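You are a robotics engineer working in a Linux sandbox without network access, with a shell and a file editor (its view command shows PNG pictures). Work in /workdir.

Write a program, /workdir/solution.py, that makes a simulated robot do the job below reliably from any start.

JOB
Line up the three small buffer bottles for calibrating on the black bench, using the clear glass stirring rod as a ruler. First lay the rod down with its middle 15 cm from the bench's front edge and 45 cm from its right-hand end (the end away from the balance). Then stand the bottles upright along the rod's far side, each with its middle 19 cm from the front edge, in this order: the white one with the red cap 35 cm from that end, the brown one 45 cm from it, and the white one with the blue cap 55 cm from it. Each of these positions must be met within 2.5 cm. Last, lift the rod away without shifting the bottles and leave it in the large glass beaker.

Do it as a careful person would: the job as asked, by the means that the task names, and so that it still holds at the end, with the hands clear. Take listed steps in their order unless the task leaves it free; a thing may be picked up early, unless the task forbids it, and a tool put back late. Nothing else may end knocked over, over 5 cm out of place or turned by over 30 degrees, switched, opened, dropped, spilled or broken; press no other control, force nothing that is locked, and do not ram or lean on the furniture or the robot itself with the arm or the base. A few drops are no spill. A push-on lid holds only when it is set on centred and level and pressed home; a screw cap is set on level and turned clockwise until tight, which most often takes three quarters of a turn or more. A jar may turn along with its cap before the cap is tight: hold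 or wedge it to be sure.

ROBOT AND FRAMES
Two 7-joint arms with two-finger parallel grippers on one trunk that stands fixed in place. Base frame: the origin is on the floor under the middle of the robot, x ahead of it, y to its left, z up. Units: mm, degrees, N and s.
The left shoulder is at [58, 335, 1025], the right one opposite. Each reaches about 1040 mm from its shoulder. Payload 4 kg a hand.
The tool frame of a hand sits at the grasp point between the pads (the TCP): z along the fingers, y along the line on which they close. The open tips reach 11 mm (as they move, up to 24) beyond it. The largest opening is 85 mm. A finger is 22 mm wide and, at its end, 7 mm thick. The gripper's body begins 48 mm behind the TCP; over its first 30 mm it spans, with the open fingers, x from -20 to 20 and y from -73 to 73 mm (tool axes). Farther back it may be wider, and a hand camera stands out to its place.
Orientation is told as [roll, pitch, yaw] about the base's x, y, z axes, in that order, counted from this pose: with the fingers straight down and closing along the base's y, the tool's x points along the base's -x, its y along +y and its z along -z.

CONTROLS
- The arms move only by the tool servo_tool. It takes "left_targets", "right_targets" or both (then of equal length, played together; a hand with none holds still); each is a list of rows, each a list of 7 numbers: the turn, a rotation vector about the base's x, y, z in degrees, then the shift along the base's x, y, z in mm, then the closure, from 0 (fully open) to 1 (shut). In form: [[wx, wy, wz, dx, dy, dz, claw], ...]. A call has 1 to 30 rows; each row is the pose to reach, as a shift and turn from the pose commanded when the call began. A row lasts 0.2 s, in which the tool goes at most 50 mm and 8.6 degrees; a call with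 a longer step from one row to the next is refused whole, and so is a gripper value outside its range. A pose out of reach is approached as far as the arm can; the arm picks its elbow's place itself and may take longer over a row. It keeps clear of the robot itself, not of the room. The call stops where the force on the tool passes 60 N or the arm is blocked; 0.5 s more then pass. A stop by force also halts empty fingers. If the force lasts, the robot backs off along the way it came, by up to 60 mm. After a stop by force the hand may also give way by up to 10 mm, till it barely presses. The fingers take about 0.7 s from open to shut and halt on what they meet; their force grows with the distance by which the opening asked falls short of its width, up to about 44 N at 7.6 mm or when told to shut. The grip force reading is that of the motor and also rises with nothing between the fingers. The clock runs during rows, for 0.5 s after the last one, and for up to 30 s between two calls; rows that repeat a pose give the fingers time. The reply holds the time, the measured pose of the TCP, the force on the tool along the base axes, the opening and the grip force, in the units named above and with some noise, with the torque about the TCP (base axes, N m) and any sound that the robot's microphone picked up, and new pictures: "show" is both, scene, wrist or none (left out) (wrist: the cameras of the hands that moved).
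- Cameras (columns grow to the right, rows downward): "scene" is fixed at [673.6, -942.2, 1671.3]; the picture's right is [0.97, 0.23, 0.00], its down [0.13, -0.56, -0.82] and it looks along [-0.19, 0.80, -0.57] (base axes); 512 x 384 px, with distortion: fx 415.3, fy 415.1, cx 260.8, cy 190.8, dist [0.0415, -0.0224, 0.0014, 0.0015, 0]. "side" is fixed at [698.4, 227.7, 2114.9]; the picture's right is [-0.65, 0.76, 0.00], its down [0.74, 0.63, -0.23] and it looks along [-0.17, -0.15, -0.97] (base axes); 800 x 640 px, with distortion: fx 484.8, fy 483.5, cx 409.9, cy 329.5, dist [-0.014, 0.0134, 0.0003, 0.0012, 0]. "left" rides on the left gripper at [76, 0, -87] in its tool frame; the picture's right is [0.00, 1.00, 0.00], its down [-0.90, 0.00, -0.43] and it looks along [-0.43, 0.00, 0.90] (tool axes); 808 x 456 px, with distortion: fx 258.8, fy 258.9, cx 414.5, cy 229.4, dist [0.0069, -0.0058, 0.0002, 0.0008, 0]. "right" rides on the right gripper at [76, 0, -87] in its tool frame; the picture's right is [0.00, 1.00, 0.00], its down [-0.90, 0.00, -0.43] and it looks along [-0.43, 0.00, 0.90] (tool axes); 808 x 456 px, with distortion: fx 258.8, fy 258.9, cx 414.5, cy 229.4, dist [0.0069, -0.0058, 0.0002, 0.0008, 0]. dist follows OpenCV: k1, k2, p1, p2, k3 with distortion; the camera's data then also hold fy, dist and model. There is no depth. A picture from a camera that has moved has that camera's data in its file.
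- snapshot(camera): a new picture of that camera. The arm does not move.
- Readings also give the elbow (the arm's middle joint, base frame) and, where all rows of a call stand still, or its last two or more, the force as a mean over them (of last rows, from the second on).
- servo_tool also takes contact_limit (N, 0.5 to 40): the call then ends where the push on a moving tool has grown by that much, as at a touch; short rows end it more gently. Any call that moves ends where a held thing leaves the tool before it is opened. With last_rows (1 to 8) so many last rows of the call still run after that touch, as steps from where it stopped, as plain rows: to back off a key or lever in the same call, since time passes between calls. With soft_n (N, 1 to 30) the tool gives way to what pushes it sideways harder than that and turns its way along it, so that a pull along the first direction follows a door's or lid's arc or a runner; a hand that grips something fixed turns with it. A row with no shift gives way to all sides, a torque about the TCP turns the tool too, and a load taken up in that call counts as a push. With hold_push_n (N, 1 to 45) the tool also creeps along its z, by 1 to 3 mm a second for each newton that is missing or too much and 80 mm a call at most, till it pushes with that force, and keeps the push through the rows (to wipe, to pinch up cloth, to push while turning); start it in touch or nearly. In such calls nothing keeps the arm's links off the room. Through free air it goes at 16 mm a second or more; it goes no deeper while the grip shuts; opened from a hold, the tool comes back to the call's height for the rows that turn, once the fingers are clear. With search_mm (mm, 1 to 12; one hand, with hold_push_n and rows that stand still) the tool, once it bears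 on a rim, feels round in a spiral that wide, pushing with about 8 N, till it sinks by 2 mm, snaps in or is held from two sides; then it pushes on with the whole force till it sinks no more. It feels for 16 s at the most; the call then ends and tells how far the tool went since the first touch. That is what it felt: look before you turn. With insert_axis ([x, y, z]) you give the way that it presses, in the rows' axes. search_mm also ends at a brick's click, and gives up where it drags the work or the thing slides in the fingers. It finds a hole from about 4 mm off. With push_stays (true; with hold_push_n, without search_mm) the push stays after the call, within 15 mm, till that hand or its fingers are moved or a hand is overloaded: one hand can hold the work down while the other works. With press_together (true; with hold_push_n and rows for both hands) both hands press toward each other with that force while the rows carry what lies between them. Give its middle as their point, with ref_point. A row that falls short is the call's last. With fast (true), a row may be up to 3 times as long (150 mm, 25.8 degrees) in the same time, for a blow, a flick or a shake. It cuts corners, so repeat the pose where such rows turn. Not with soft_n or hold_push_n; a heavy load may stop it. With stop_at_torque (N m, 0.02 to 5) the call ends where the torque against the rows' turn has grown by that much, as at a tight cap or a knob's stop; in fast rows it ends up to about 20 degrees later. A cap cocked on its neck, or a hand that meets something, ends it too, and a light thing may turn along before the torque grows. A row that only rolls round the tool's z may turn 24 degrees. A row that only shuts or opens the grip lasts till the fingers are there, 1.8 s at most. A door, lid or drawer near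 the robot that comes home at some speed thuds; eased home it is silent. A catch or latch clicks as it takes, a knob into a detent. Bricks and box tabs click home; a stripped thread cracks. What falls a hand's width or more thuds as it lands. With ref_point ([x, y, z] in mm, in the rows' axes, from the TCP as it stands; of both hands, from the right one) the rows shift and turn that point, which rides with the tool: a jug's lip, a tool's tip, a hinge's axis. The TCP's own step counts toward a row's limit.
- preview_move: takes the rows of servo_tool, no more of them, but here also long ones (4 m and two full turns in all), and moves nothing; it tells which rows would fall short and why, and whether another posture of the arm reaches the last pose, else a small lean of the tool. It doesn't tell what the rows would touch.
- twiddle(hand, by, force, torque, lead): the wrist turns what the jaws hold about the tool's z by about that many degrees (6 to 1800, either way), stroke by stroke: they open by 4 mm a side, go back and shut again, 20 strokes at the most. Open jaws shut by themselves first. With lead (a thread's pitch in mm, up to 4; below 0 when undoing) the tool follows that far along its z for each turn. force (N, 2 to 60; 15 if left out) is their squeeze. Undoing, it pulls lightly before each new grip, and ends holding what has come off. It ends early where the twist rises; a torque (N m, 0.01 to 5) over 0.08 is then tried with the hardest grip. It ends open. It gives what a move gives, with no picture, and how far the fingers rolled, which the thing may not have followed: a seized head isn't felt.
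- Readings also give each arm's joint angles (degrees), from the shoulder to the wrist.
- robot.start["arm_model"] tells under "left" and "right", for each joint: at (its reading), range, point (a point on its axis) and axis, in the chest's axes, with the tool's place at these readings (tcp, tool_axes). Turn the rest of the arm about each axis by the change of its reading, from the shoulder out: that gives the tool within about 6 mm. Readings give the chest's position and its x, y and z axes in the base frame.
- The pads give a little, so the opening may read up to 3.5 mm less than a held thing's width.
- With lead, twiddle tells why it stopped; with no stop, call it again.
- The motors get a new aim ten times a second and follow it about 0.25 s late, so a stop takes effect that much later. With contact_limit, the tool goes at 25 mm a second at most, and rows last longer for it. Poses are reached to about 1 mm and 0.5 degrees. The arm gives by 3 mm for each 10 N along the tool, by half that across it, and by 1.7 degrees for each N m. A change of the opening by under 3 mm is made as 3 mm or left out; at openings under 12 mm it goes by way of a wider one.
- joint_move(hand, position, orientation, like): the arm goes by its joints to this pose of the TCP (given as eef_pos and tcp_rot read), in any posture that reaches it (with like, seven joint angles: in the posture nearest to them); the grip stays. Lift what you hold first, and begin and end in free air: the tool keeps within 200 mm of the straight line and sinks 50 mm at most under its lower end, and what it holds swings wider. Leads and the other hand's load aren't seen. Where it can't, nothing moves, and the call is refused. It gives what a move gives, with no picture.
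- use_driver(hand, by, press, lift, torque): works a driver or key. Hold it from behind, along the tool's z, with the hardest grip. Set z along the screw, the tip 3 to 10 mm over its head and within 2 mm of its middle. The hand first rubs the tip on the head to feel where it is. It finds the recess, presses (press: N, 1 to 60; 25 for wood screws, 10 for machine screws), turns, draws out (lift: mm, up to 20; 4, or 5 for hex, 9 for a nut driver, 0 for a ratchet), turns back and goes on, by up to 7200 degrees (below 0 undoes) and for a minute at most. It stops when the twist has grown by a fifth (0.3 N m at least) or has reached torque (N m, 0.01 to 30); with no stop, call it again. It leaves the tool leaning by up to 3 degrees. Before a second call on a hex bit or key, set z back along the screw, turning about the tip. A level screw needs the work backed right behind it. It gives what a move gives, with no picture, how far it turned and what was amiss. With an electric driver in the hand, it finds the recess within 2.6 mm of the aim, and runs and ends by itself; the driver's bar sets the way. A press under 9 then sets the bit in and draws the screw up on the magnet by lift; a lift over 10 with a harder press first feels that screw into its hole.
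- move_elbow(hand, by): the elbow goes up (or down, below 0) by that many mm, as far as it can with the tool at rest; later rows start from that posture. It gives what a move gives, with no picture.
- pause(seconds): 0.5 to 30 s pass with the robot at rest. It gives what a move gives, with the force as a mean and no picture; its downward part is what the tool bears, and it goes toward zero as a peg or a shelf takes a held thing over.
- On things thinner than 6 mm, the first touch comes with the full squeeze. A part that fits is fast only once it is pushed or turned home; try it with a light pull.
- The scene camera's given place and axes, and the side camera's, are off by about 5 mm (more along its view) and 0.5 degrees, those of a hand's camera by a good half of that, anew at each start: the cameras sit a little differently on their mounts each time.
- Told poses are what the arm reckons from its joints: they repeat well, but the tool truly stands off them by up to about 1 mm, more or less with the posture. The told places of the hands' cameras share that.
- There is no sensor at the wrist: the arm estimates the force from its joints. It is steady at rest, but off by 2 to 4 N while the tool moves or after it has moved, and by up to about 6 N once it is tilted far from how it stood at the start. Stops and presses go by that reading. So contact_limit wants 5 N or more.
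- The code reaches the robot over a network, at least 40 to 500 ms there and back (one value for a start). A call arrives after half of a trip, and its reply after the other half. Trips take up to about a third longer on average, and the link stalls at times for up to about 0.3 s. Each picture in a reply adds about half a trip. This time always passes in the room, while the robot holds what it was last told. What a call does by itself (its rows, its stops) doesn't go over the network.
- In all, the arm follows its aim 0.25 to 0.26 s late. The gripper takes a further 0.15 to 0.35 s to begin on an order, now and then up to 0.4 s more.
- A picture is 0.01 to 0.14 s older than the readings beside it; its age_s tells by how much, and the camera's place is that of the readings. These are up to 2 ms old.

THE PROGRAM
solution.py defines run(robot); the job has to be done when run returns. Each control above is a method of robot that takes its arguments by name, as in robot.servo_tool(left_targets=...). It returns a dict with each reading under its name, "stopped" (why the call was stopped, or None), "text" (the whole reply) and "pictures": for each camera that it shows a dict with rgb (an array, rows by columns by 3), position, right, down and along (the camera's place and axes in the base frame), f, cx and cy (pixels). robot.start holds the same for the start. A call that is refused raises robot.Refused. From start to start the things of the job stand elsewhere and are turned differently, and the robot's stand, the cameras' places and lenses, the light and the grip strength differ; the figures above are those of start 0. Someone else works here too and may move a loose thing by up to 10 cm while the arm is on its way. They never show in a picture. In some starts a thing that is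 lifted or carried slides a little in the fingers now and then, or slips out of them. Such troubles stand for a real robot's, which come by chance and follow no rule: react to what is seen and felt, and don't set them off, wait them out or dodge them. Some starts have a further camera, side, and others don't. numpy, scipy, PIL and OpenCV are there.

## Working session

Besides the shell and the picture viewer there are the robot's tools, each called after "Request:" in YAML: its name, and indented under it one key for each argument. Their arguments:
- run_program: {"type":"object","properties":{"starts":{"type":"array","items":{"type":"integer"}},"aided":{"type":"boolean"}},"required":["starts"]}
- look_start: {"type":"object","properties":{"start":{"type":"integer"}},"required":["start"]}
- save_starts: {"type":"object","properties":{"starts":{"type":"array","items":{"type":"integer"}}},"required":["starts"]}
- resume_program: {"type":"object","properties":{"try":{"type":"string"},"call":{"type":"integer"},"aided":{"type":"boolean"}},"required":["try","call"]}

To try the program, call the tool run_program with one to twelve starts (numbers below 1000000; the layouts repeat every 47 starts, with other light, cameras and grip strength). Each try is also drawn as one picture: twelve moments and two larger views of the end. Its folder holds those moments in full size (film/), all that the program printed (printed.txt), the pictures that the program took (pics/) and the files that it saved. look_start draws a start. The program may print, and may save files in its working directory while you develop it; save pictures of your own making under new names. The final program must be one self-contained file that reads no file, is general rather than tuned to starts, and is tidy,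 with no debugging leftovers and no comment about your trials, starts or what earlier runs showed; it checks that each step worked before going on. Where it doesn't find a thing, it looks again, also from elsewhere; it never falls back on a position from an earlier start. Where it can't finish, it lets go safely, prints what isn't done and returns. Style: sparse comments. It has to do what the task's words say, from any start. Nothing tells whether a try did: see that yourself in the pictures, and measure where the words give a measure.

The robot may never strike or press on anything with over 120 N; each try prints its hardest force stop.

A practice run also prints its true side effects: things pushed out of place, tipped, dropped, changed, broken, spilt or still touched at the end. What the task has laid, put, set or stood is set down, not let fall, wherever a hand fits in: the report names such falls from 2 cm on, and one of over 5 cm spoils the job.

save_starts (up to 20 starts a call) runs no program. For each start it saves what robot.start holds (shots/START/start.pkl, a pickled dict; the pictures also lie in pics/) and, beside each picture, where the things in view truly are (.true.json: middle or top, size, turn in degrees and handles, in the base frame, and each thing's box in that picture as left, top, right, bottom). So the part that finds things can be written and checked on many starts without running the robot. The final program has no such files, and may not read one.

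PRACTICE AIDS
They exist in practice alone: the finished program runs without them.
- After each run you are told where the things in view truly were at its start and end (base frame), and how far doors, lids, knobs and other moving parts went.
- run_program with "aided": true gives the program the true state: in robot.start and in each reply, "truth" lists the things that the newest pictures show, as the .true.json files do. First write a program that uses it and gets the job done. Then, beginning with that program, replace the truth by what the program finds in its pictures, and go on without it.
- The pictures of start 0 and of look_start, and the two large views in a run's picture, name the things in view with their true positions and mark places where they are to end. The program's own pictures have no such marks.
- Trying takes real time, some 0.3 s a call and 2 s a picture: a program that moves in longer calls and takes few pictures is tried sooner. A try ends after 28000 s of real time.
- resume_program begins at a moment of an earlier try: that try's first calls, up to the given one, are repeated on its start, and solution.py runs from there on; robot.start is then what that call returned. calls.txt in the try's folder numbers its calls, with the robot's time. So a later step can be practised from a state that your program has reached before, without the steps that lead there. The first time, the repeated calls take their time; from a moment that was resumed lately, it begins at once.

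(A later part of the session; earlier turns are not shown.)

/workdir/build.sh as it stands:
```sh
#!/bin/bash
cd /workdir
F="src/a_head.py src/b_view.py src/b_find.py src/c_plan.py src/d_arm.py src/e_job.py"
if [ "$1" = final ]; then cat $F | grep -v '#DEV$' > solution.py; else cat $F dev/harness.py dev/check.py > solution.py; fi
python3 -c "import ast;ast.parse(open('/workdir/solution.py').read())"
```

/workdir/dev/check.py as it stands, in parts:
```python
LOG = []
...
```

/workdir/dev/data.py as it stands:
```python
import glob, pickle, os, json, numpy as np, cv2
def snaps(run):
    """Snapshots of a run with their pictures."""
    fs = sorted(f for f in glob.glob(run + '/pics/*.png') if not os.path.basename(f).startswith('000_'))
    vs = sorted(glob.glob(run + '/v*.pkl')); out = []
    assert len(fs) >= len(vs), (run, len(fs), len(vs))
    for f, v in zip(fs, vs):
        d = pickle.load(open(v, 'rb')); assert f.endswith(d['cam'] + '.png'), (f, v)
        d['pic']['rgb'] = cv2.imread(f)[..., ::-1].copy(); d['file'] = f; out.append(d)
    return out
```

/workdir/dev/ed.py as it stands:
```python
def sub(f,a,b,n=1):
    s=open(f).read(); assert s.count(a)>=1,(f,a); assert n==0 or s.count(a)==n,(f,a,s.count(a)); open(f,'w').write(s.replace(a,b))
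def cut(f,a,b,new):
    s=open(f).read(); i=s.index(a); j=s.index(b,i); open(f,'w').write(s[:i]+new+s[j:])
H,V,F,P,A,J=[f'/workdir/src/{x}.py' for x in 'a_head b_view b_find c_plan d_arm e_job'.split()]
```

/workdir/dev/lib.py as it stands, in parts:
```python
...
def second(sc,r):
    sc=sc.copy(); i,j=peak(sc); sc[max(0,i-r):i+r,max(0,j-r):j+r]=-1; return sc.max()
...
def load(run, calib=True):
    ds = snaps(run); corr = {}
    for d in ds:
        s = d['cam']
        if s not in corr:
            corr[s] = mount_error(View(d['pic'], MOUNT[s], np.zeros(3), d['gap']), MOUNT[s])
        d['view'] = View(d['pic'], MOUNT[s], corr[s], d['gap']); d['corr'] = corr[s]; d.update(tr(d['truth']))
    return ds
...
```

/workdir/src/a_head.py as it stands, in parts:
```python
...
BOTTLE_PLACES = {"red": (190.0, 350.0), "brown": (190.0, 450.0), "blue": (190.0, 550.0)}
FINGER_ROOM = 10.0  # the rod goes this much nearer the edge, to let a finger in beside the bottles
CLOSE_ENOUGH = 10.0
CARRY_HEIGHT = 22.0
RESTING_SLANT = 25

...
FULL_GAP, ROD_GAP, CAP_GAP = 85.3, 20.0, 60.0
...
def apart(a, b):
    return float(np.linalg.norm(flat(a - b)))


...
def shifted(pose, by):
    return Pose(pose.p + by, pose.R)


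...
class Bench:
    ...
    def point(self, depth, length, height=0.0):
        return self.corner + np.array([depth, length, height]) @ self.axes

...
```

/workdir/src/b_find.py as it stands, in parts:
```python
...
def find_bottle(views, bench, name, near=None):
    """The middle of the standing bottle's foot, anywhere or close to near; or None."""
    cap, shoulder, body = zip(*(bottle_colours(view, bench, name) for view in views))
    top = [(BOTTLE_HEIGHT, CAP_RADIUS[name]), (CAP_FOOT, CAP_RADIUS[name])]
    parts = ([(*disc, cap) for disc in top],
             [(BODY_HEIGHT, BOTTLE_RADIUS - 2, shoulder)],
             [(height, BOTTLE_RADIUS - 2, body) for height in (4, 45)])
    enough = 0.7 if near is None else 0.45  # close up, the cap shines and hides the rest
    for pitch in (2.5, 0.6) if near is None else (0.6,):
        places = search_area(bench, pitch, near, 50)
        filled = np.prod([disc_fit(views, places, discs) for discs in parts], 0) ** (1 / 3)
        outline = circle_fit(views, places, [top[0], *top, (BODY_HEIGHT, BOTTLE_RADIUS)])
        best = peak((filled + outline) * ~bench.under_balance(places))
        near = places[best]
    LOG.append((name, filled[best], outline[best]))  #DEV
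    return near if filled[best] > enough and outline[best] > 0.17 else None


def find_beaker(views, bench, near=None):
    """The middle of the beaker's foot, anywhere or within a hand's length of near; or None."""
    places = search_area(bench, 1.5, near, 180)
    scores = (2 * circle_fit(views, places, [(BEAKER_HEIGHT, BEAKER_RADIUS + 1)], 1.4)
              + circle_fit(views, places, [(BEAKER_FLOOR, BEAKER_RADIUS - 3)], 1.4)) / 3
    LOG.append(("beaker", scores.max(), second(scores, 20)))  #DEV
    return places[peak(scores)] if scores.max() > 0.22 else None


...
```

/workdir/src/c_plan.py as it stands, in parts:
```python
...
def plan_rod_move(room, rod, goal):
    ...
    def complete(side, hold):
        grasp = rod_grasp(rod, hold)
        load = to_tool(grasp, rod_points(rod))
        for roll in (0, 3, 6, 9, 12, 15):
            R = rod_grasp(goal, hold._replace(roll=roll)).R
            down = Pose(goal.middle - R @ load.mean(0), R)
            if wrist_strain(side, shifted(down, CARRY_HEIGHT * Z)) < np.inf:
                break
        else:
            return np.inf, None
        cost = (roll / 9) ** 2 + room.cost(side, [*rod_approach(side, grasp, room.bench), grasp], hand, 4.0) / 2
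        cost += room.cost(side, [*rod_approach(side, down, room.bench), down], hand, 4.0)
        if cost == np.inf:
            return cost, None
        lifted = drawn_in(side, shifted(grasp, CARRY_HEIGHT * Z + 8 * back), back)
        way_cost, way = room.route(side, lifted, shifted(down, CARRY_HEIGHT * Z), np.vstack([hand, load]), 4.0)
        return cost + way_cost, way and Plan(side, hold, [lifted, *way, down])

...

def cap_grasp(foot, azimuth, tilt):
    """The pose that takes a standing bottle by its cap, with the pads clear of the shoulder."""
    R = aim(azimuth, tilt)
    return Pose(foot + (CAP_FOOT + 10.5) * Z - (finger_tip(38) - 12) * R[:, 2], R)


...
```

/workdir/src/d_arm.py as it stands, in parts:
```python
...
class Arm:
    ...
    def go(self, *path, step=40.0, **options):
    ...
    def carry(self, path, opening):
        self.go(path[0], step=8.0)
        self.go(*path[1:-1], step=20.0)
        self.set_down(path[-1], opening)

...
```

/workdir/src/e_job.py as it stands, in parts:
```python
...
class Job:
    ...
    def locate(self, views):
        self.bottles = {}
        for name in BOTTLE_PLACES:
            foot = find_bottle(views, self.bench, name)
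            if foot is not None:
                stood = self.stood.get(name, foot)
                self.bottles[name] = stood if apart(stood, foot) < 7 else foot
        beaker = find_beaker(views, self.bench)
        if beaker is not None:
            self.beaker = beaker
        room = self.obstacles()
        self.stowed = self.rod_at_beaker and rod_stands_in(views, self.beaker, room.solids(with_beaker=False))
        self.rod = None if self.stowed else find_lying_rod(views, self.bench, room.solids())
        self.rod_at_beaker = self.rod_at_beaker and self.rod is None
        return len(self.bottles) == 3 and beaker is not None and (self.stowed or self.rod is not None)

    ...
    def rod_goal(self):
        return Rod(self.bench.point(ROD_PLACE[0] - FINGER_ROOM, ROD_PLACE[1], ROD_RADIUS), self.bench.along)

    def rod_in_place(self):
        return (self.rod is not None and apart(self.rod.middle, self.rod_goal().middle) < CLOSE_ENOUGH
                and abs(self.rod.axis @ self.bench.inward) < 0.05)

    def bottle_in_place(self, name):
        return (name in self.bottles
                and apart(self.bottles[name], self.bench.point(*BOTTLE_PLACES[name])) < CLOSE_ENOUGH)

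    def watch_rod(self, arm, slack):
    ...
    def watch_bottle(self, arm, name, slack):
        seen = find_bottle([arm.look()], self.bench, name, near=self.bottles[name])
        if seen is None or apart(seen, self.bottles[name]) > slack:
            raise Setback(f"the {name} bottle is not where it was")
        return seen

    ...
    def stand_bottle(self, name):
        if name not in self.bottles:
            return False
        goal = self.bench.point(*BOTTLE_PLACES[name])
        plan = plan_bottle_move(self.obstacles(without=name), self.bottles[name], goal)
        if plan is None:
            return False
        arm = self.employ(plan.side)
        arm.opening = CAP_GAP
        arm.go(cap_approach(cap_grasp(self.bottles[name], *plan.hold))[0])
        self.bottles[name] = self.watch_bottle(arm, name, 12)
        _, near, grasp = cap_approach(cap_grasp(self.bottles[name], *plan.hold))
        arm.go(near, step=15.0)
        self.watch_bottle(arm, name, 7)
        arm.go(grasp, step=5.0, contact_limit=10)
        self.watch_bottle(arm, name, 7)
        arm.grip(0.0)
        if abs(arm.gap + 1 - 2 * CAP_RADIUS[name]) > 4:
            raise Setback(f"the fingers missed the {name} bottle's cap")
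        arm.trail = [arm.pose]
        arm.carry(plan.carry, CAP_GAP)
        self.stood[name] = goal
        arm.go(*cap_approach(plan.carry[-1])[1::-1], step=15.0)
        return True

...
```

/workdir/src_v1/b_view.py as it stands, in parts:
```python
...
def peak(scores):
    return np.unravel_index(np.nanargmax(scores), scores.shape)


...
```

Request:
run_program:
  starts: [65,66,71,72,73,74,75,76,77,78,79,80]
  aided: true

```text
start 65: the program ran to its end; ended at 262 s after 127 calls; force stops 0; side effects: none; picture: runs/016_start65/film.png
truly, at the start (base frame, mm): stirring rod middle [817.0, -200.0, 838.0], turned 90.0 degrees; balance bench top top [810.0, 100.0, 835.0], turned 0.0 degrees; acid buffer bottle middle [906.0, -216.0, 900.0], turned 153.0 degrees; neutral buffer bottle middle [923.0, -73.0, 900.0], turned -63.0 degrees; alkaline buffer bottle middle [909.0, 278.0, 900.0], turned 172.0 degrees; large beaker middle [880.0, 433.0, 908.0], turned 88.0 degrees
truly, at the end (base frame, mm): stirring rod middle [895.0, 449.0, 943.0], turned 46.0 degrees; balance bench top top [810.0, 100.0, 835.0], turned 0.0 degrees; acid buffer bottle middle [778.0, -48.0, 900.0], turned 151.0 degrees; neutral buffer bottle middle [778.0, 52.0, 900.0], turned -66.0 degrees; alkaline buffer bottle middle [772.0, 151.0, 900.0], turned -168.0 degrees; large beaker middle [880.0, 433.0, 908.0], turned 88.0 degrees
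truly, parts that move: bench balance tare key slides from 0 (shut) to 2 (open) mm: -0 at the start, -0 to -0 on the way, -0 at the end; spares drawer slides from 0 (shut) to 350 (open) mm: 0 at the start, 0 to 0 on the way, 0 at the end; weighing drawer slides from 0 (shut) to 350 (open) mm: 0 at the start, 0 to 0 on the way, 0 at the end

start 66: the program ran to its end; ended at 292 s after 141 calls; force stops 0; side effects: none; picture: runs/016_start66/film.png
truly, at the start (base frame, mm): stirring rod middle [709.0, -268.0, 838.0], turned 90.0 degrees; balance bench top top [760.0, 50.0, 835.0], turned 0.0 degrees; acid buffer bottle middle [856.0, -260.0, 900.0], turned 146.0 degrees; neutral buffer bottle middle [879.0, -133.0, 900.0], turned -60.0 degrees; alkaline buffer bottle middle [867.0, 221.0, 900.0], turned 99.0 degrees; large beaker middle [916.0, 375.0, 908.0], turned -161.0 degrees
truly, at the end (base frame, mm): stirring rod middle [930.0, 392.0, 943.0], turned 47.0 degrees; balance bench top top [760.0, 50.0, 835.0], turned 0.0 degrees; acid buffer bottle middle [726.0, -98.0, 900.0], turned 161.0 degrees; neutral buffer bottle middle [727.0, 2.0, 900.0], turned -47.0 degrees; alkaline buffer bottle middle [724.0, 103.0, 900.0], turned 88.0 degrees; large beaker middle [916.0, 375.0, 908.0], turned -161.0 degrees; bench balance tare key middle [703.0, 571.0, 939.0], slid to -0.0 (shut 0.0, open 2.0)
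truly, parts that move: bench balance tare key slides from 0 (shut) to 2 (open) mm: -0 at the start, -0 to -0 on the way, -0 at the end; spares drawer slides from 0 (shut) to 350 (open) mm: 0 at the start, 0 to 0 on the way, 0 at the end
Trying again: the rod is not where it was

start 71: the program ran to its end; ended at 366 s after 167 calls; force stops 0; side effects: none; picture: runs/016_start71/film.png
truly, at the start (base frame, mm): stirring rod middle [758.0, -212.0, 838.0], turned 90.0 degrees; balance bench top top [760.0, 100.0, 835.0], turned 0.0 degrees; acid buffer bottle middle [850.0, -200.0, 900.0], turned 0.0 degrees; neutral buffer bottle middle [859.0, -113.0, 900.0], turned -39.0 degrees; alkaline buffer bottle middle [854.0, 190.0, 900.0], turned -18.0 degrees; large beaker middle [703.0, 291.0, 908.0], turned -170.0 degrees
truly, at the end (base frame, mm): stirring rod middle [706.0, 269.0, 943.0], turned 102.0 degrees; balance bench top top [760.0, 100.0, 835.0], turned 0.0 degrees; acid buffer bottle middle [719.0, -55.0, 900.0], turned 13.0 degrees; neutral buffer bottle middle [720.0, 46.0, 900.0], turned -25.0 degrees; alkaline buffer bottle middle [720.0, 147.0, 900.0], turned -24.0 degrees; large beaker middle [703.0, 291.0, 908.0], turned -170.0 degrees; bench balance tare key middle [703.0, 621.0, 939.0], slid to -0.0 (shut 0.0, open 2.0)
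truly, parts that move: bench balance tare key slides from 0 (shut) to 2 (open) mm: -0 at the start, -0 to -0 on the way, -0 at the end; spares drawer slides from 0 (shut) to 350 (open) mm: 0 at the start, 0 to 0 on the way, 0 at the end
Trying again: the rod is not where it was
Trying again: the brown bottle is not where it was
Trying again: the brown bottle is not where it was

start 72: the program ran to its end; ended at 320 s after 142 calls; force stops 0; side effects: none; picture: runs/016_start72/film.png
truly, at the start (base frame, mm): stirring rod middle [727.0, -212.0, 838.0], turned 90.0 degrees; balance bench top top [760.0, 50.0, 835.0], turned 0.0 degrees; acid buffer bottle middle [850.0, -250.0, 900.0], turned 0.0 degrees; neutral buffer bottle middle [858.0, -84.0, 900.0], turned 166.0 degrees; alkaline buffer bottle middle [878.0, 211.0, 900.0], turned 179.0 degrees; large beaker middle [649.0, 264.0, 908.0], turned 12.0 degrees
truly, at the end (base frame, mm): stirring rod middle [657.0, 285.0, 943.0], turned 73.0 degrees; balance bench top top [760.0, 50.0, 835.0], turned 0.0 degrees; acid buffer bottle middle [729.0, -98.0, 900.0], turned 13.0 degrees; neutral buffer bottle middle [729.0, 4.0, 900.0], turned -180.0 degrees; alkaline buffer bottle middle [728.0, 103.0, 900.0], turned 169.0 degrees; large beaker middle [649.0, 264.0, 908.0], turned 11.0 degrees; bench balance tare key middle [703.0, 571.0, 939.0], slid to -0.0 (shut 0.0, open 2.0)
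truly, parts that move: bench balance tare key slides from 0 (shut) to 2 (open) mm: -0 at the start, -0 to -0 on the way, -0 at the end; spares drawer slides from 0 (shut) to 350 (open) mm: 0 at the start, 0 to 0 on the way, 0 at the end
Trying again: stopped in row 7 (right hand): the held thing left the tool; the commanded pose is now the measured one

start 73: the program ran to its end; ended at 285 s after 148 calls; force stops 0; side effects: none; picture: runs/016_start73/film.png
truly, at the start (base frame, mm): stirring rod middle [768.0, -221.0, 838.0], turned 90.0 degrees; balance bench top top [760.0, 100.0, 835.0], turned 0.0 degrees; acid buffer bottle middle [859.0, -246.0, 900.0], turned 52.0 degrees; neutral buffer bottle middle [860.0, -126.0, 900.0], turned -88.0 degrees; alkaline buffer bottle middle [859.0, 182.0, 900.0], turned -97.0 degrees; large beaker middle [631.0, 320.0, 908.0], turned -109.0 degrees
truly, at the end (base frame, mm): stirring rod middle [640.0, 340.0, 943.0], turned 72.0 degrees; balance bench top top [760.0, 100.0, 835.0], turned 0.0 degrees; acid buffer bottle middle [726.0, -51.0, 900.0], turned 77.0 degrees; neutral buffer bottle middle [729.0, 48.0, 900.0], turned -88.0 degrees; alkaline buffer bottle middle [728.0, 147.0, 900.0], turned -102.0 degrees; large beaker middle [631.0, 320.0, 908.0], turned -109.0 degrees; bench balance tare key middle [703.0, 621.0, 939.0], slid to -0.0 (shut 0.0, open 2.0)
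truly, parts that move: bench balance tare key slides from 0 (shut) to 2 (open) mm: -0 at the start, -0 to -0 on the way, -0 at the end; spares drawer slides from 0 (shut) to 350 (open) mm: 0 at the start, 0 to 0 on the way, 0 at the end
Trying again: stopped in row 7 (right hand): the held thing left the tool; the commanded pose is now the measured one

start 74: the program ran to its end; ended at 267 s after 126 calls; force stops 0; side effects: none; picture: runs/016_start74/film.png
truly, at the start (base frame, mm): stirring rod middle [699.0, -216.0, 838.0], turned 90.0 degrees; balance bench top top [760.0, 50.0, 835.0], turned 0.0 degrees; acid buffer bottle middle [851.0, -225.0, 900.0], turned -103.0 degrees; neutral buffer bottle middle [880.0, -79.0, 900.0], turned 21.0 degrees; alkaline buffer bottle middle [849.0, 119.0, 900.0], turned -170.0 degrees; large beaker middle [752.0, 279.0, 908.0], turned 175.0 degrees
truly, at the end (base frame, mm): stirring rod middle [760.0, 258.0, 943.0], turned 117.0 degrees; balance bench top top [760.0, 50.0, 835.0], turned 0.0 degrees; acid buffer bottle middle [725.0, -98.0, 900.0], turned -91.0 degrees; neutral buffer bottle middle [726.0, 3.0, 900.0], turned 1.0 degrees; alkaline buffer bottle middle [726.0, 100.0, 900.0], turned -175.0 degrees; large beaker middle [752.0, 279.0, 908.0], turned 175.0 degrees; bench balance tare key middle [703.0, 571.0, 939.0], slid to -0.0 (shut 0.0, open 2.0)
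truly, parts that move: bench balance tare key slides from 0 (shut) to 2 (open) mm: -0 at the start, -0 to -0 on the way, -0 at the end

start 75: the program ran to its end; ended at 305 s after 129 calls; force stops 0; side effects: none; picture: runs/016_start75/film.png
truly, at the start (base frame, mm): stirring rod middle [788.0, -215.0, 838.0], turned 90.0 degrees; balance bench top top [760.0, 50.0, 835.0], turned 0.0 degrees; acid buffer bottle middle [843.0, -260.0, 900.0], turned 61.0 degrees; neutral buffer bottle middle [855.0, -153.0, 900.0], turned -62.0 degrees; alkaline buffer bottle middle [834.0, 39.0, 900.0], turned 121.0 degrees; large beaker middle [815.0, 405.0, 908.0], turned 53.0 degrees
truly, at the end (base frame, mm): stirring rod middle [830.0, 422.0, 943.0], turned 57.0 degrees; balance bench top top [760.0, 50.0, 835.0], turned 0.0 degrees; acid buffer bottle middle [726.0, -97.0, 900.0], turned 75.0 degrees; neutral buffer bottle middle [727.0, 1.0, 900.0], turned -79.0 degrees; alkaline buffer bottle middle [727.0, 104.0, 900.0], turned 144.0 degrees; large beaker middle [815.0, 405.0, 908.0], turned 53.0 degrees; bench balance tare key middle [703.0, 571.0, 939.0], slid to -0.0 (shut 0.0, open 2.0)
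truly, parts that move: bench balance tare key slides from 0 (shut) to 2 (open) mm: -0 at the start, -0 to -0 on the way, -0 at the end; spares drawer slides from 0 (shut) to 350 (open) mm: 0 at the start, 0 to 0 on the way, 0 at the end; weighing drawer slides from 0 (shut) to 350 (open) mm: 0 at the start, 0 to 0 on the way, 0 at the end

start 76: the program ran to its end; ended at 308 s after 156 calls; force stops 0; side effects: none; picture: runs/016_start76/film.png
truly, at the start (base frame, mm): stirring rod middle [740.0, -191.0, 838.0], turned 90.0 degrees; balance bench top top [760.0, 50.0, 835.0], turned 0.0 degrees; acid buffer bottle middle [864.0, -214.0, 900.0], turned -179.0 degrees; neutral buffer bottle middle [870.0, -106.0, 900.0], turned -69.0 degrees; alkaline buffer bottle middle [839.0, 67.0, 900.0], turned -95.0 degrees; large beaker middle [682.0, 210.0, 908.0], turned 99.0 degrees
truly, at the end (base frame, mm): stirring rod middle [687.0, 188.0, 943.0], turned 94.0 degrees; balance bench top top [760.0, 50.0, 835.0], turned 0.0 degrees; acid buffer bottle middle [728.0, -97.0, 900.0], turned -168.0 degrees; neutral buffer bottle middle [727.0, 2.0, 900.0], turned -58.0 degrees; alkaline buffer bottle middle [728.0, 101.0, 900.0], turned -74.0 degrees; large beaker middle [682.0, 210.0, 908.0], turned 99.0 degrees; bench balance tare key middle [703.0, 571.0, 939.0], slid to -0.0 (shut 0.0, open 2.0)
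truly, parts that move: bench balance tare key slides from 0 (shut) to 2 (open) mm: -0 at the start, -0 to -0 on the way, -0 at the end
Trying again: there is no clear way into the beaker

start 77: the program ran to its end; ended at 334 s after 139 calls; force stops 0; side effects: none; picture: runs/016_start77/film.png
truly, at the start (base frame, mm): stirring rod middle [719.0, -205.0, 838.0], turned 90.0 degrees; balance bench top top [810.0, 50.0, 835.0], turned 0.0 degrees; acid buffer bottle middle [902.0, -174.0, 900.0], turned -76.0 degrees; neutral buffer bottle middle [910.0, -100.0, 900.0], turned 0.0 degrees; alkaline buffer bottle middle [879.0, 31.0, 900.0], turned -137.0 degrees; large beaker middle [756.0, 243.0, 908.0], turned -81.0 degrees
truly, at the end (base frame, mm): stirring rod middle [758.0, 220.0, 943.0], turned 101.0 degrees; balance bench top top [810.0, 50.0, 835.0], turned 0.0 degrees; acid buffer bottle middle [772.0, -101.0, 900.0], turned -68.0 degrees; neutral buffer bottle middle [775.0, 2.0, 900.0], turned -5.0 degrees; alkaline buffer bottle middle [774.0, 101.0, 900.0], turned -144.0 degrees; large beaker middle [756.0, 243.0, 908.0], turned -81.0 degrees; bench balance tare key middle [753.0, 571.0, 939.0], slid to -0.0 (shut 0.0, open 2.0)
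truly, parts that move: bench balance tare key slides from 0 (shut) to 2 (open) mm: -0 at the start, -0 to -0 on the way, -0 at the end; spares drawer slides from 0 (shut) to 350 (open) mm: 0 at the start, 0 to 0 on the way, 0 at the end
Trying again: the rod is not where it was

start 78: the program ran to its end; ended at 380 s after 166 calls; force stops 0; side effects: none; picture: runs/016_start78/film.png
truly, at the start (base frame, mm): stirring rod middle [752.0, -301.0, 838.0], turned 90.0 degrees; balance bench top top [760.0, 0.0, 835.0], turned 0.0 degrees; acid buffer bottle middle [850.0, -300.0, 900.0], turned 0.0 degrees; neutral buffer bottle middle [847.0, -222.0, 900.0], turned -83.0 degrees; alkaline buffer bottle middle [852.0, 24.0, 900.0], turned 2.0 degrees; large beaker middle [676.0, 194.0, 908.0], turned -116.0 degrees
truly, at the end (base frame, mm): stirring rod middle [682.0, 215.0, 943.0], turned 74.0 degrees; balance bench top top [760.0, 0.0, 835.0], turned 0.0 degrees; acid buffer bottle middle [726.0, -147.0, 900.0], turned 13.0 degrees; neutral buffer bottle middle [728.0, -47.0, 900.0], turned -72.0 degrees; alkaline buffer bottle middle [727.0, 52.0, 900.0], turned -7.0 degrees; large beaker middle [676.0, 194.0, 908.0], turned -116.0 degrees; bench balance tare key middle [703.0, 521.0, 939.0], slid to -0.0 (shut 0.0, open 2.0)
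truly, parts that move: bench balance tare key slides from 0 (shut) to 2 (open) mm: -0 at the start, -0 to -0 on the way, -0 at the end; spares drawer slides from 0 (shut) to 350 (open) mm: 0 at the start, 0 to 0 on the way, 0 at the end
Trying again: stopped in row 1 (right hand): the held thing left the tool; the commanded pose is now the measured one
Trying again: stopped in row 6 (right hand): the held thing left the tool; the commanded pose is now the measured one

start 79: the program ran to its end; ended at 251 s after 127 calls; force stops 0; side effects: none; picture: runs/016_start79/film.png
truly, at the start (base frame, mm): stirring rod middle [744.0, -206.0, 838.0], turned 90.0 degrees; balance bench top top [760.0, 0.0, 835.0], turned 0.0 degrees; acid buffer bottle middle [867.0, -244.0, 900.0], turned 4.0 degrees; neutral buffer bottle middle [860.0, -150.0, 900.0], turned 0.0 degrees; alkaline buffer bottle middle [848.0, 45.0, 900.0], turned 36.0 degrees; large beaker middle [768.0, 326.0, 908.0], turned 17.0 degrees
truly, at the end (base frame, mm): stirring rod middle [782.0, 344.0, 943.0], turned 58.0 degrees; balance bench top top [760.0, 0.0, 835.0], turned 0.0 degrees; acid buffer bottle middle [723.0, -152.0, 900.0], turned 13.0 degrees; neutral buffer bottle middle [724.0, -52.0, 900.0], turned 10.0 degrees; alkaline buffer bottle middle [723.0, 47.0, 900.0], turned 25.0 degrees; large beaker middle [768.0, 326.0, 908.0], turned 17.0 degrees; bench balance tare key middle [703.0, 521.0, 939.0], slid to -0.0 (shut 0.0, open 2.0)
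truly, parts that move: bench balance tare key slides from 0 (shut) to 2 (open) mm: -0 at the start, -0 to -0 on the way, -0 at the end; spares drawer slides from 0 (shut) to 350 (open) mm: 0 at the start, 0 to 0 on the way, 0 at the end; weighing drawer slides from 0 (shut) to 350 (open) mm: 0 at the start, 0 to 0 on the way, 0 at the end

start 80: the program ran to its end; ended at 421 s after 173 calls; force stops 0; side effects: none; picture: runs/016_start80/film.png
truly, at the start (base frame, mm): stirring rod middle [669.0, -212.0, 838.0], turned 90.0 degrees; balance bench top top [760.0, 50.0, 835.0], turned 0.0 degrees; acid buffer bottle middle [858.0, -232.0, 900.0], turned -98.0 degrees; neutral buffer bottle middle [872.0, -103.0, 900.0], turned 78.0 degrees; alkaline buffer bottle middle [836.0, 108.0, 900.0], turned -30.0 degrees; large beaker middle [584.0, 285.0, 908.0], turned -86.0 degrees
truly, at the end (base frame, mm): stirring rod middle [590.0, 306.0, 943.0], turned 74.0 degrees; balance bench top top [760.0, 50.0, 835.0], turned 0.0 degrees; acid buffer bottle middle [729.0, -97.0, 900.0], turned -86.0 degrees; neutral buffer bottle middle [728.0, 2.0, 900.0], turned 65.0 degrees; alkaline buffer bottle middle [722.0, 103.0, 900.0], turned -33.0 degrees; large beaker middle [584.0, 285.0, 908.0], turned -86.0 degrees; bench balance tare key middle [703.0, 571.0, 939.0], slid to -0.0 (shut 0.0, open 2.0)
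truly, parts that move: bench balance tare key slides from 0 (shut) to 2 (open) mm: -0 at the start, -0 to -0 on the way, -0 at the end; spares drawer slides from 0 (shut) to 350 (open) mm: 0 at the start, 0 to 0 on the way, 0 at the end
Trying again: stopped in row 4 (right hand): the held thing left the tool; the commanded pose is now the measured one
Trying again: stopped in row 8 (right hand): the held thing left the tool; the commanded pose is now the measured one
Trying again: the rod is not where it was
```

```bash
cd /workdir; python3 dev/slides.py '016*' | cut -c1-170; for s in 66 71 76 77 80; do echo == $s; grep -B3 'SETBACK' runs/016_start$s/log.txt | grep '#' | cut -c1-150; done
```

```text
016_start66 call 22 rod moved [-35. -47.   1.] to [ 674. -315.  839.] tilt 158.0 gap 19.9 ['take_rod', 'lay_rod']
016_start71 call 22 rod moved [-52.  13.   1.] to [ 706. -199.  839.] tilt 115.0 gap 20.0 ['take_rod', 'lay_rod']
016_start72 call 68 brown moved [-71.  52. -16.] to [790. -31. 904.] tilt 20.0 gap 0.0 ['carry', 'stand_bottle']
016_start72 call 70 brown moved [ 14. -14.  -4.] to [806. -49. 900.] tilt 0.0 gap 14.8 ['withdraw']
016_start73 call 51 red moved [-65.  -1. -23.] to [ 796. -250.  900.] tilt 0.0 gap 0.0 ['carry', 'stand_bottle']
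016_start77 call 106 rod moved [-14.   8.   0.] to [649.  69. 839.] tilt 149.0 gap 19.9 ['withdraw']
016_start78 call 28 rod moved [-6. -1.  1.] to [ 745. -302.  839.] tilt 0.0 gap 0.0 ['carry', 'lay_rod']
016_start78 call 92 brown moved [ -2.  75. -17.] to [ 845. -146.  904.] tilt 21.0 gap 0.0 ['carry', 'stand_bottle']
016_start78 call 94 brown moved [  1. -13.  -2.] to [ 847. -164.  902.] tilt 6.0 gap 14.7 ['withdraw']
016_start78 call 95 brown moved [-1. -7. -2.] to [ 846. -171.  900.] tilt 0.0 gap 14.7 ['withdraw']
016_start80 call 68 brown moved [ 6. -9.  0.] to [ 878. -111.  900.] tilt 0.0 gap 0.0 ['carry', 'stand_bottle']
016_start80 call 85 brown moved [-60.  42. -18.] to [814. -72. 902.] tilt 5.0 gap 0.0 ['carry', 'stand_bottle']
016_start80 call 86 brown moved [-3.  5. -2.] to [811. -67. 900.] tilt 0.0 gap 14.8 ['grip', 'withdraw']
016_start80 call 138 rod moved [ 1. 22.  1.] to [679.  26. 839.] tilt 2.0 gap 20.1 ['take_rod', 'stow_rod']
016_start80 call 140 rod moved [ 2. 41.  0.] to [681.  67. 839.] tilt 18.0 gap 20.1 ['withdraw']
== 66
      # rod 1 err [ 0.  48.7] 91.2 | rod/0.03
      # SETBACK the rod is not where it was | 
== 71
      # rod 1 err [ -6.5 -15. ] 89.8 | rod/0.03
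      # SETBACK the rod is not where it was | 
      # brown 1 err [-7.3  1.5] | brown/0.64/0.22
      # SETBACK the brown bottle is not where it was | 
      # brown 1 err [-7.3  0.9] | brown/0.63/0.23
      # SETBACK the brown bottle is not where it was | 
== 76
      # beaker 1 err None | beaker/0.22/0.14
      # SETBACK there is no clear way into the beaker | 
== 77
      # rod 1 err [ -2.3 -22.1] 89.0 | rod/0.06
      # SETBACK the rod is not where it was | 
== 80
      # SETBACK stopped in row 4 (right hand): the held thing left the tool; the commanded pose is now the measured one | 
      # SETBACK stopped in row 8 (right hand): the held thing left the tool; the commanded pose is now the measured one | 
      # rod 1 err [  1.5 -19.3] 90.2 | rod/0.10
      # SETBACK the rod is not where it was | 
```

```bash
cd /workdir; cat > dev/stats.py <<'E'
import re,sys,glob,numpy as np
np.set_printoptions(precision=2,suppress=True,linewidth=200)
D={}
for pat in sys.argv[1:]:
  for r in sorted(glob.glob('/workdir/runs/'+pat)):
    for l in open(r+'/log.txt'):
        m=re.match(r'\s+# (red|brown|blue|beaker|rod) (\d+) err (None|\[.*?\]).*\| (.*)',l)
        if m:
            e=np.nan if m[3]=='None' else np.linalg.norm(np.array(m[3][1:-1].split(),float))
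            sc=[float(x) for x in m[4].split()[-1].split('/')[1:]]
            if m[1]=='beaker': sc.append(sc[0]/sc[1])
            D.setdefault((m[1],min(int(m[2]),2)),[]).append((e,*sc,r.split('/')[-1]))
        m=re.match(r'\s+# stands (\w+) \| stands/(\S+)',l)
        if m: D.setdefault(('stands',m[1]),[]).append((0,float(m[2]),r.split('/')[-1]))
for k,v in sorted(D.items(),key=str):
    a=np.array([x[:-1] for x in v]); print(k,len(a),'none',np.isnan(a[:,0]).sum(),'worst',[(round(x[0],1),x[-1]) for x in sorted(v,key=lambda x:-np.nan_to_num(x[0]))[:3]])
    print('    ',*[np.nanpercentile(c,[0,5,50,95,100]) for c in a.T])
E
python3 dev/stats.py '013*' '016*'; cat > /tmp/a3.py <<'E'
import sys; sys.path.insert(0,'/workdir/dev')
from lib import *
ds=load('/workdir/runs/016_start71')
k=[d for d in ds if 'watch_bottle' in d['who']]
ims=[d['view'].picture['rgb'][...,::-1].copy() for d in k[3:6]]
ds=load('/workdir/runs/016_start76')
ims+=[d['view'].picture['rgb'][...,::-1].copy() for d in ds if 'aim_at_beaker' in d['who']][:1]
cv2.imwrite('/workdir/view/a1.png',np.vstack([np.hstack(ims[:2]),np.hstack(ims[2:4])]))
E
python3 /tmp/a3.py; grep '# brown 1' runs/016_start71/log.txt
```

```text
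('beaker', 1) 19 none 1 worst [(np.float64(7.3), '016_start80'), (np.float64(7.0), '016_start79'), (np.float64(5.3), '016_start65')]
     [0.1  0.53 3.28 7.02 7.31] [0.22 0.23 0.34 0.41 0.44] [0.14 0.14 0.16 0.22 0.25] [1.55 1.57 2.   2.93 2.93]
('beaker', 2) 246 none 0 worst [(np.float64(7.8), '013_start70'), (np.float64(7.2), '013_start70'), (np.float64(7.2), '013_start70')]
     [0.5  0.89 3.09 5.9  7.83] [0.24 0.27 0.39 0.46 0.52] [0.13 0.13 0.16 0.2  0.2 ] [1.26 1.35 2.29 3.29 4.  ]
('blue', 1) 257 none 77 worst [(np.float64(6.7), '013_start67'), (np.float64(6.5), '013_start67'), (np.float64(6.5), '013_start67')]
     [0.22 0.5  2.01 5.94 6.68] [0.55 0.58 0.77 0.97 0.99] [0.37 0.39 0.47 0.57 0.61]
('blue', 2) 246 none 0 worst [(np.float64(8.7), '016_start79'), (np.float64(8.1), '016_start79'), (np.float64(8.1), '016_start79')]
     [0.5  1.2  2.85 7.57 8.71] [0.85 0.91 0.96 0.98 0.98] [0.29 0.38 0.49 0.57 0.59]
('brown', 1) 94 none 0 worst [(np.float64(7.5), '016_start71'), (np.float64(7.4), '016_start71'), (np.float64(4.8), '016_start79')]
     [0.45 0.63 1.84 4.08 7.45] [0.57 0.6  0.65 0.79 0.81] [0.22 0.25 0.34 0.42 0.45]
('brown', 2) 246 none 0 worst [(np.float64(11.2), '016_start77'), (np.float64(8.3), '016_start75'), (np.float64(6.4), '013_start59')]
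     [ 0.22  1.09  3.41  5.11 11.2 ] [0.75 0.77 0.81 0.87 0.9 ] [0.19 0.22 0.32 0.38 0.46]
('red', 1) 75 none 0 worst [(np.float64(5.4), '016_start79'), (np.float64(4.6), '016_start74'), (np.float64(3.9), '013_start60')]
     [0.57 0.66 1.63 3.65 5.43] [0.84 0.88 0.97 0.99 1.  ] [0.26 0.4  0.48 0.63 0.66]
('red', 2) 246 none 0 worst [(np.float64(7.5), '016_start77'), (np.float64(7.4), '016_start74'), (np.float64(6.9), '016_start74')]
     [0.3  0.97 2.46 5.16 7.5 ] [0.87 0.91 0.95 0.96 0.97] [0.28 0.39 0.48 0.54 0.56]
('rod', 1) 142 none 1 worst [(np.float64(48.7), '016_start66'), (np.float64(22.2), '016_start77'), (np.float64(19.4), '016_start80')]
     [ 0.4   0.54  2.63  7.86 48.7 ] [0.01 0.06 0.09 0.15 0.17]
('rod', 2) 228 none 0 worst [(np.float64(6.5), '016_start79'), (np.float64(5.9), '016_start74'), (np.float64(5.4), '013_start60')]
     [0.28 1.08 2.77 4.57 6.5 ] [0.07 0.08 0.16 0.17 0.27]
('stands', 'True') 18 none 0 worst [(0, '013_start61'), (0, '013_start62'), (0, '013_start63')]
     [0. 0. 0. 0. 0.] [0.1  0.11 0.15 0.17 0.17]
      # brown 1 err [1.9 1.1] | brown/0.74/0.23
      # brown 1 err [-7.3  1.5] | brown/0.64/0.22
      # brown 1 err [1.9 1.1] | brown/0.74/0.24
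      # brown 1 err [-7.3  0.9] | brown/0.63/0.23
      # brown 1 err [2.4 1.2] | brown/0.71/0.25
      # brown 1 err [-2.  -0.2] | brown/0.61/0.28
      # brown 1 err [-2.   1.6] | brown/0.57/0.25
```

View /workdir/view/a1.png

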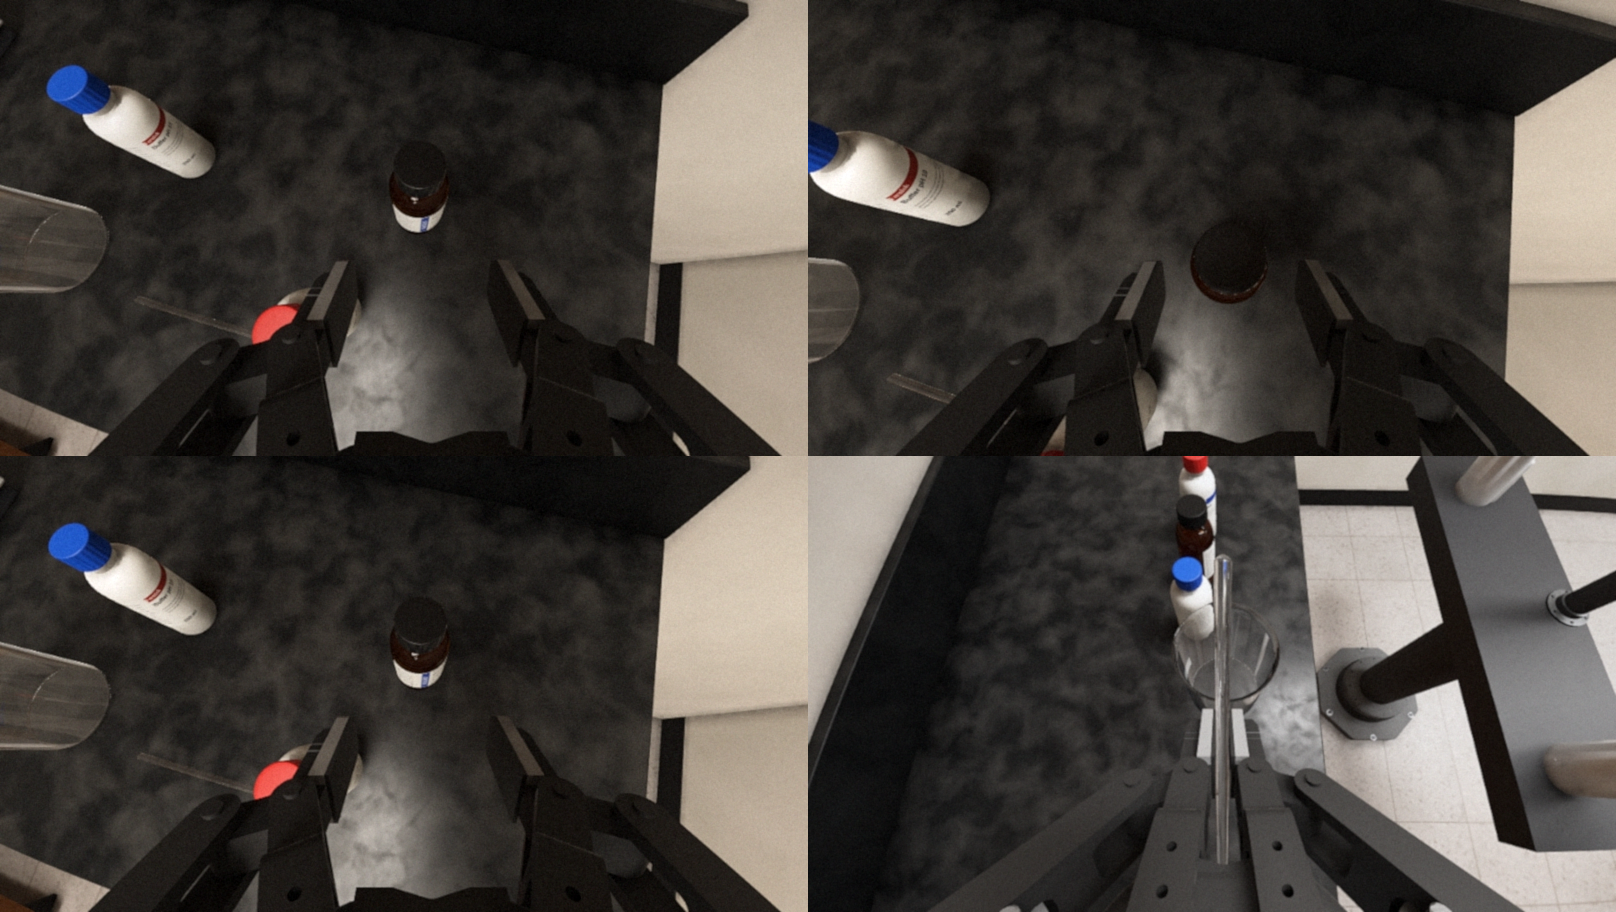

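```bash
cd /workdir; python3 - <<'E'
import sys; sys.path.insert(0,'/workdir/dev')
from ed import *
sub(H,'CLOSE_ENOUGH = 10.0\nCARRY_HEIGHT = 22.0\n','ROD_LIFT = 25.0\nBOTTLE_LIFT = 32.0  # a bottle that slips out then stands clear below the fingers\n')
s=open(P).read(); i=s.index('def cap_grasp(')
s=s[:i].replace('CARRY_HEIGHT','ROD_LIFT')+s[i:].replace('CARRY_HEIGHT','BOTTLE_LIFT'); open(P,'w').write(s)
sub(F,'''    LOG.append(("beaker", scores.max(), second(scores, 20)))  #DEV
    return places[peak(scores)] if scores.max() > 0.22 else None
''','''    foot = places[peak(scores)]
    rival = scores[np.linalg.norm(places - foot, axis=-1) > 35].max()
    LOG.append(("beaker", scores.max(), rival))  #DEV
    return foot if scores.max() > max(0.17, 1.2 * rival) else None
''')
sub(J,'stood if apart(stood, foot) < 7 else foot','stood if apart(stood, foot) < 12 else foot')
sub(J,'self.rod_goal().middle) < CLOSE_ENOUGH','self.rod_goal().middle) < 12')
sub(J,'''        return (name in self.bottles
                and apart(self.bottles[name], self.bench.point(*BOTTLE_PLACES[name])) < CLOSE_ENOUGH)
''','''        return name in self.bottles and apart(self.bottles[name], self.bench.point(*BOTTLE_PLACES[name])) < 8
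''')
sub(J,'self.watch_bottle(arm, name, 12)','self.watch_bottle(arm, name, 18)')
sub(J,'self.watch_bottle(arm, name, 7)','self.watch_bottle(arm, name, 12)',2)
sub(J,'arm.carry(plan.carry, CAP_GAP)','arm.carry([shifted(grasp, BOTTLE_LIFT * Z), *plan.carry[1:]], CAP_GAP)')
sub(A,'self.go(*path[1:-1], step=20.0)','self.go(*path[1:-1], step=12.0)')
sub(F,'outline[best] > 0.17','outline[best] > 0.14')
E
./build.sh
```

```text
(no output)
```

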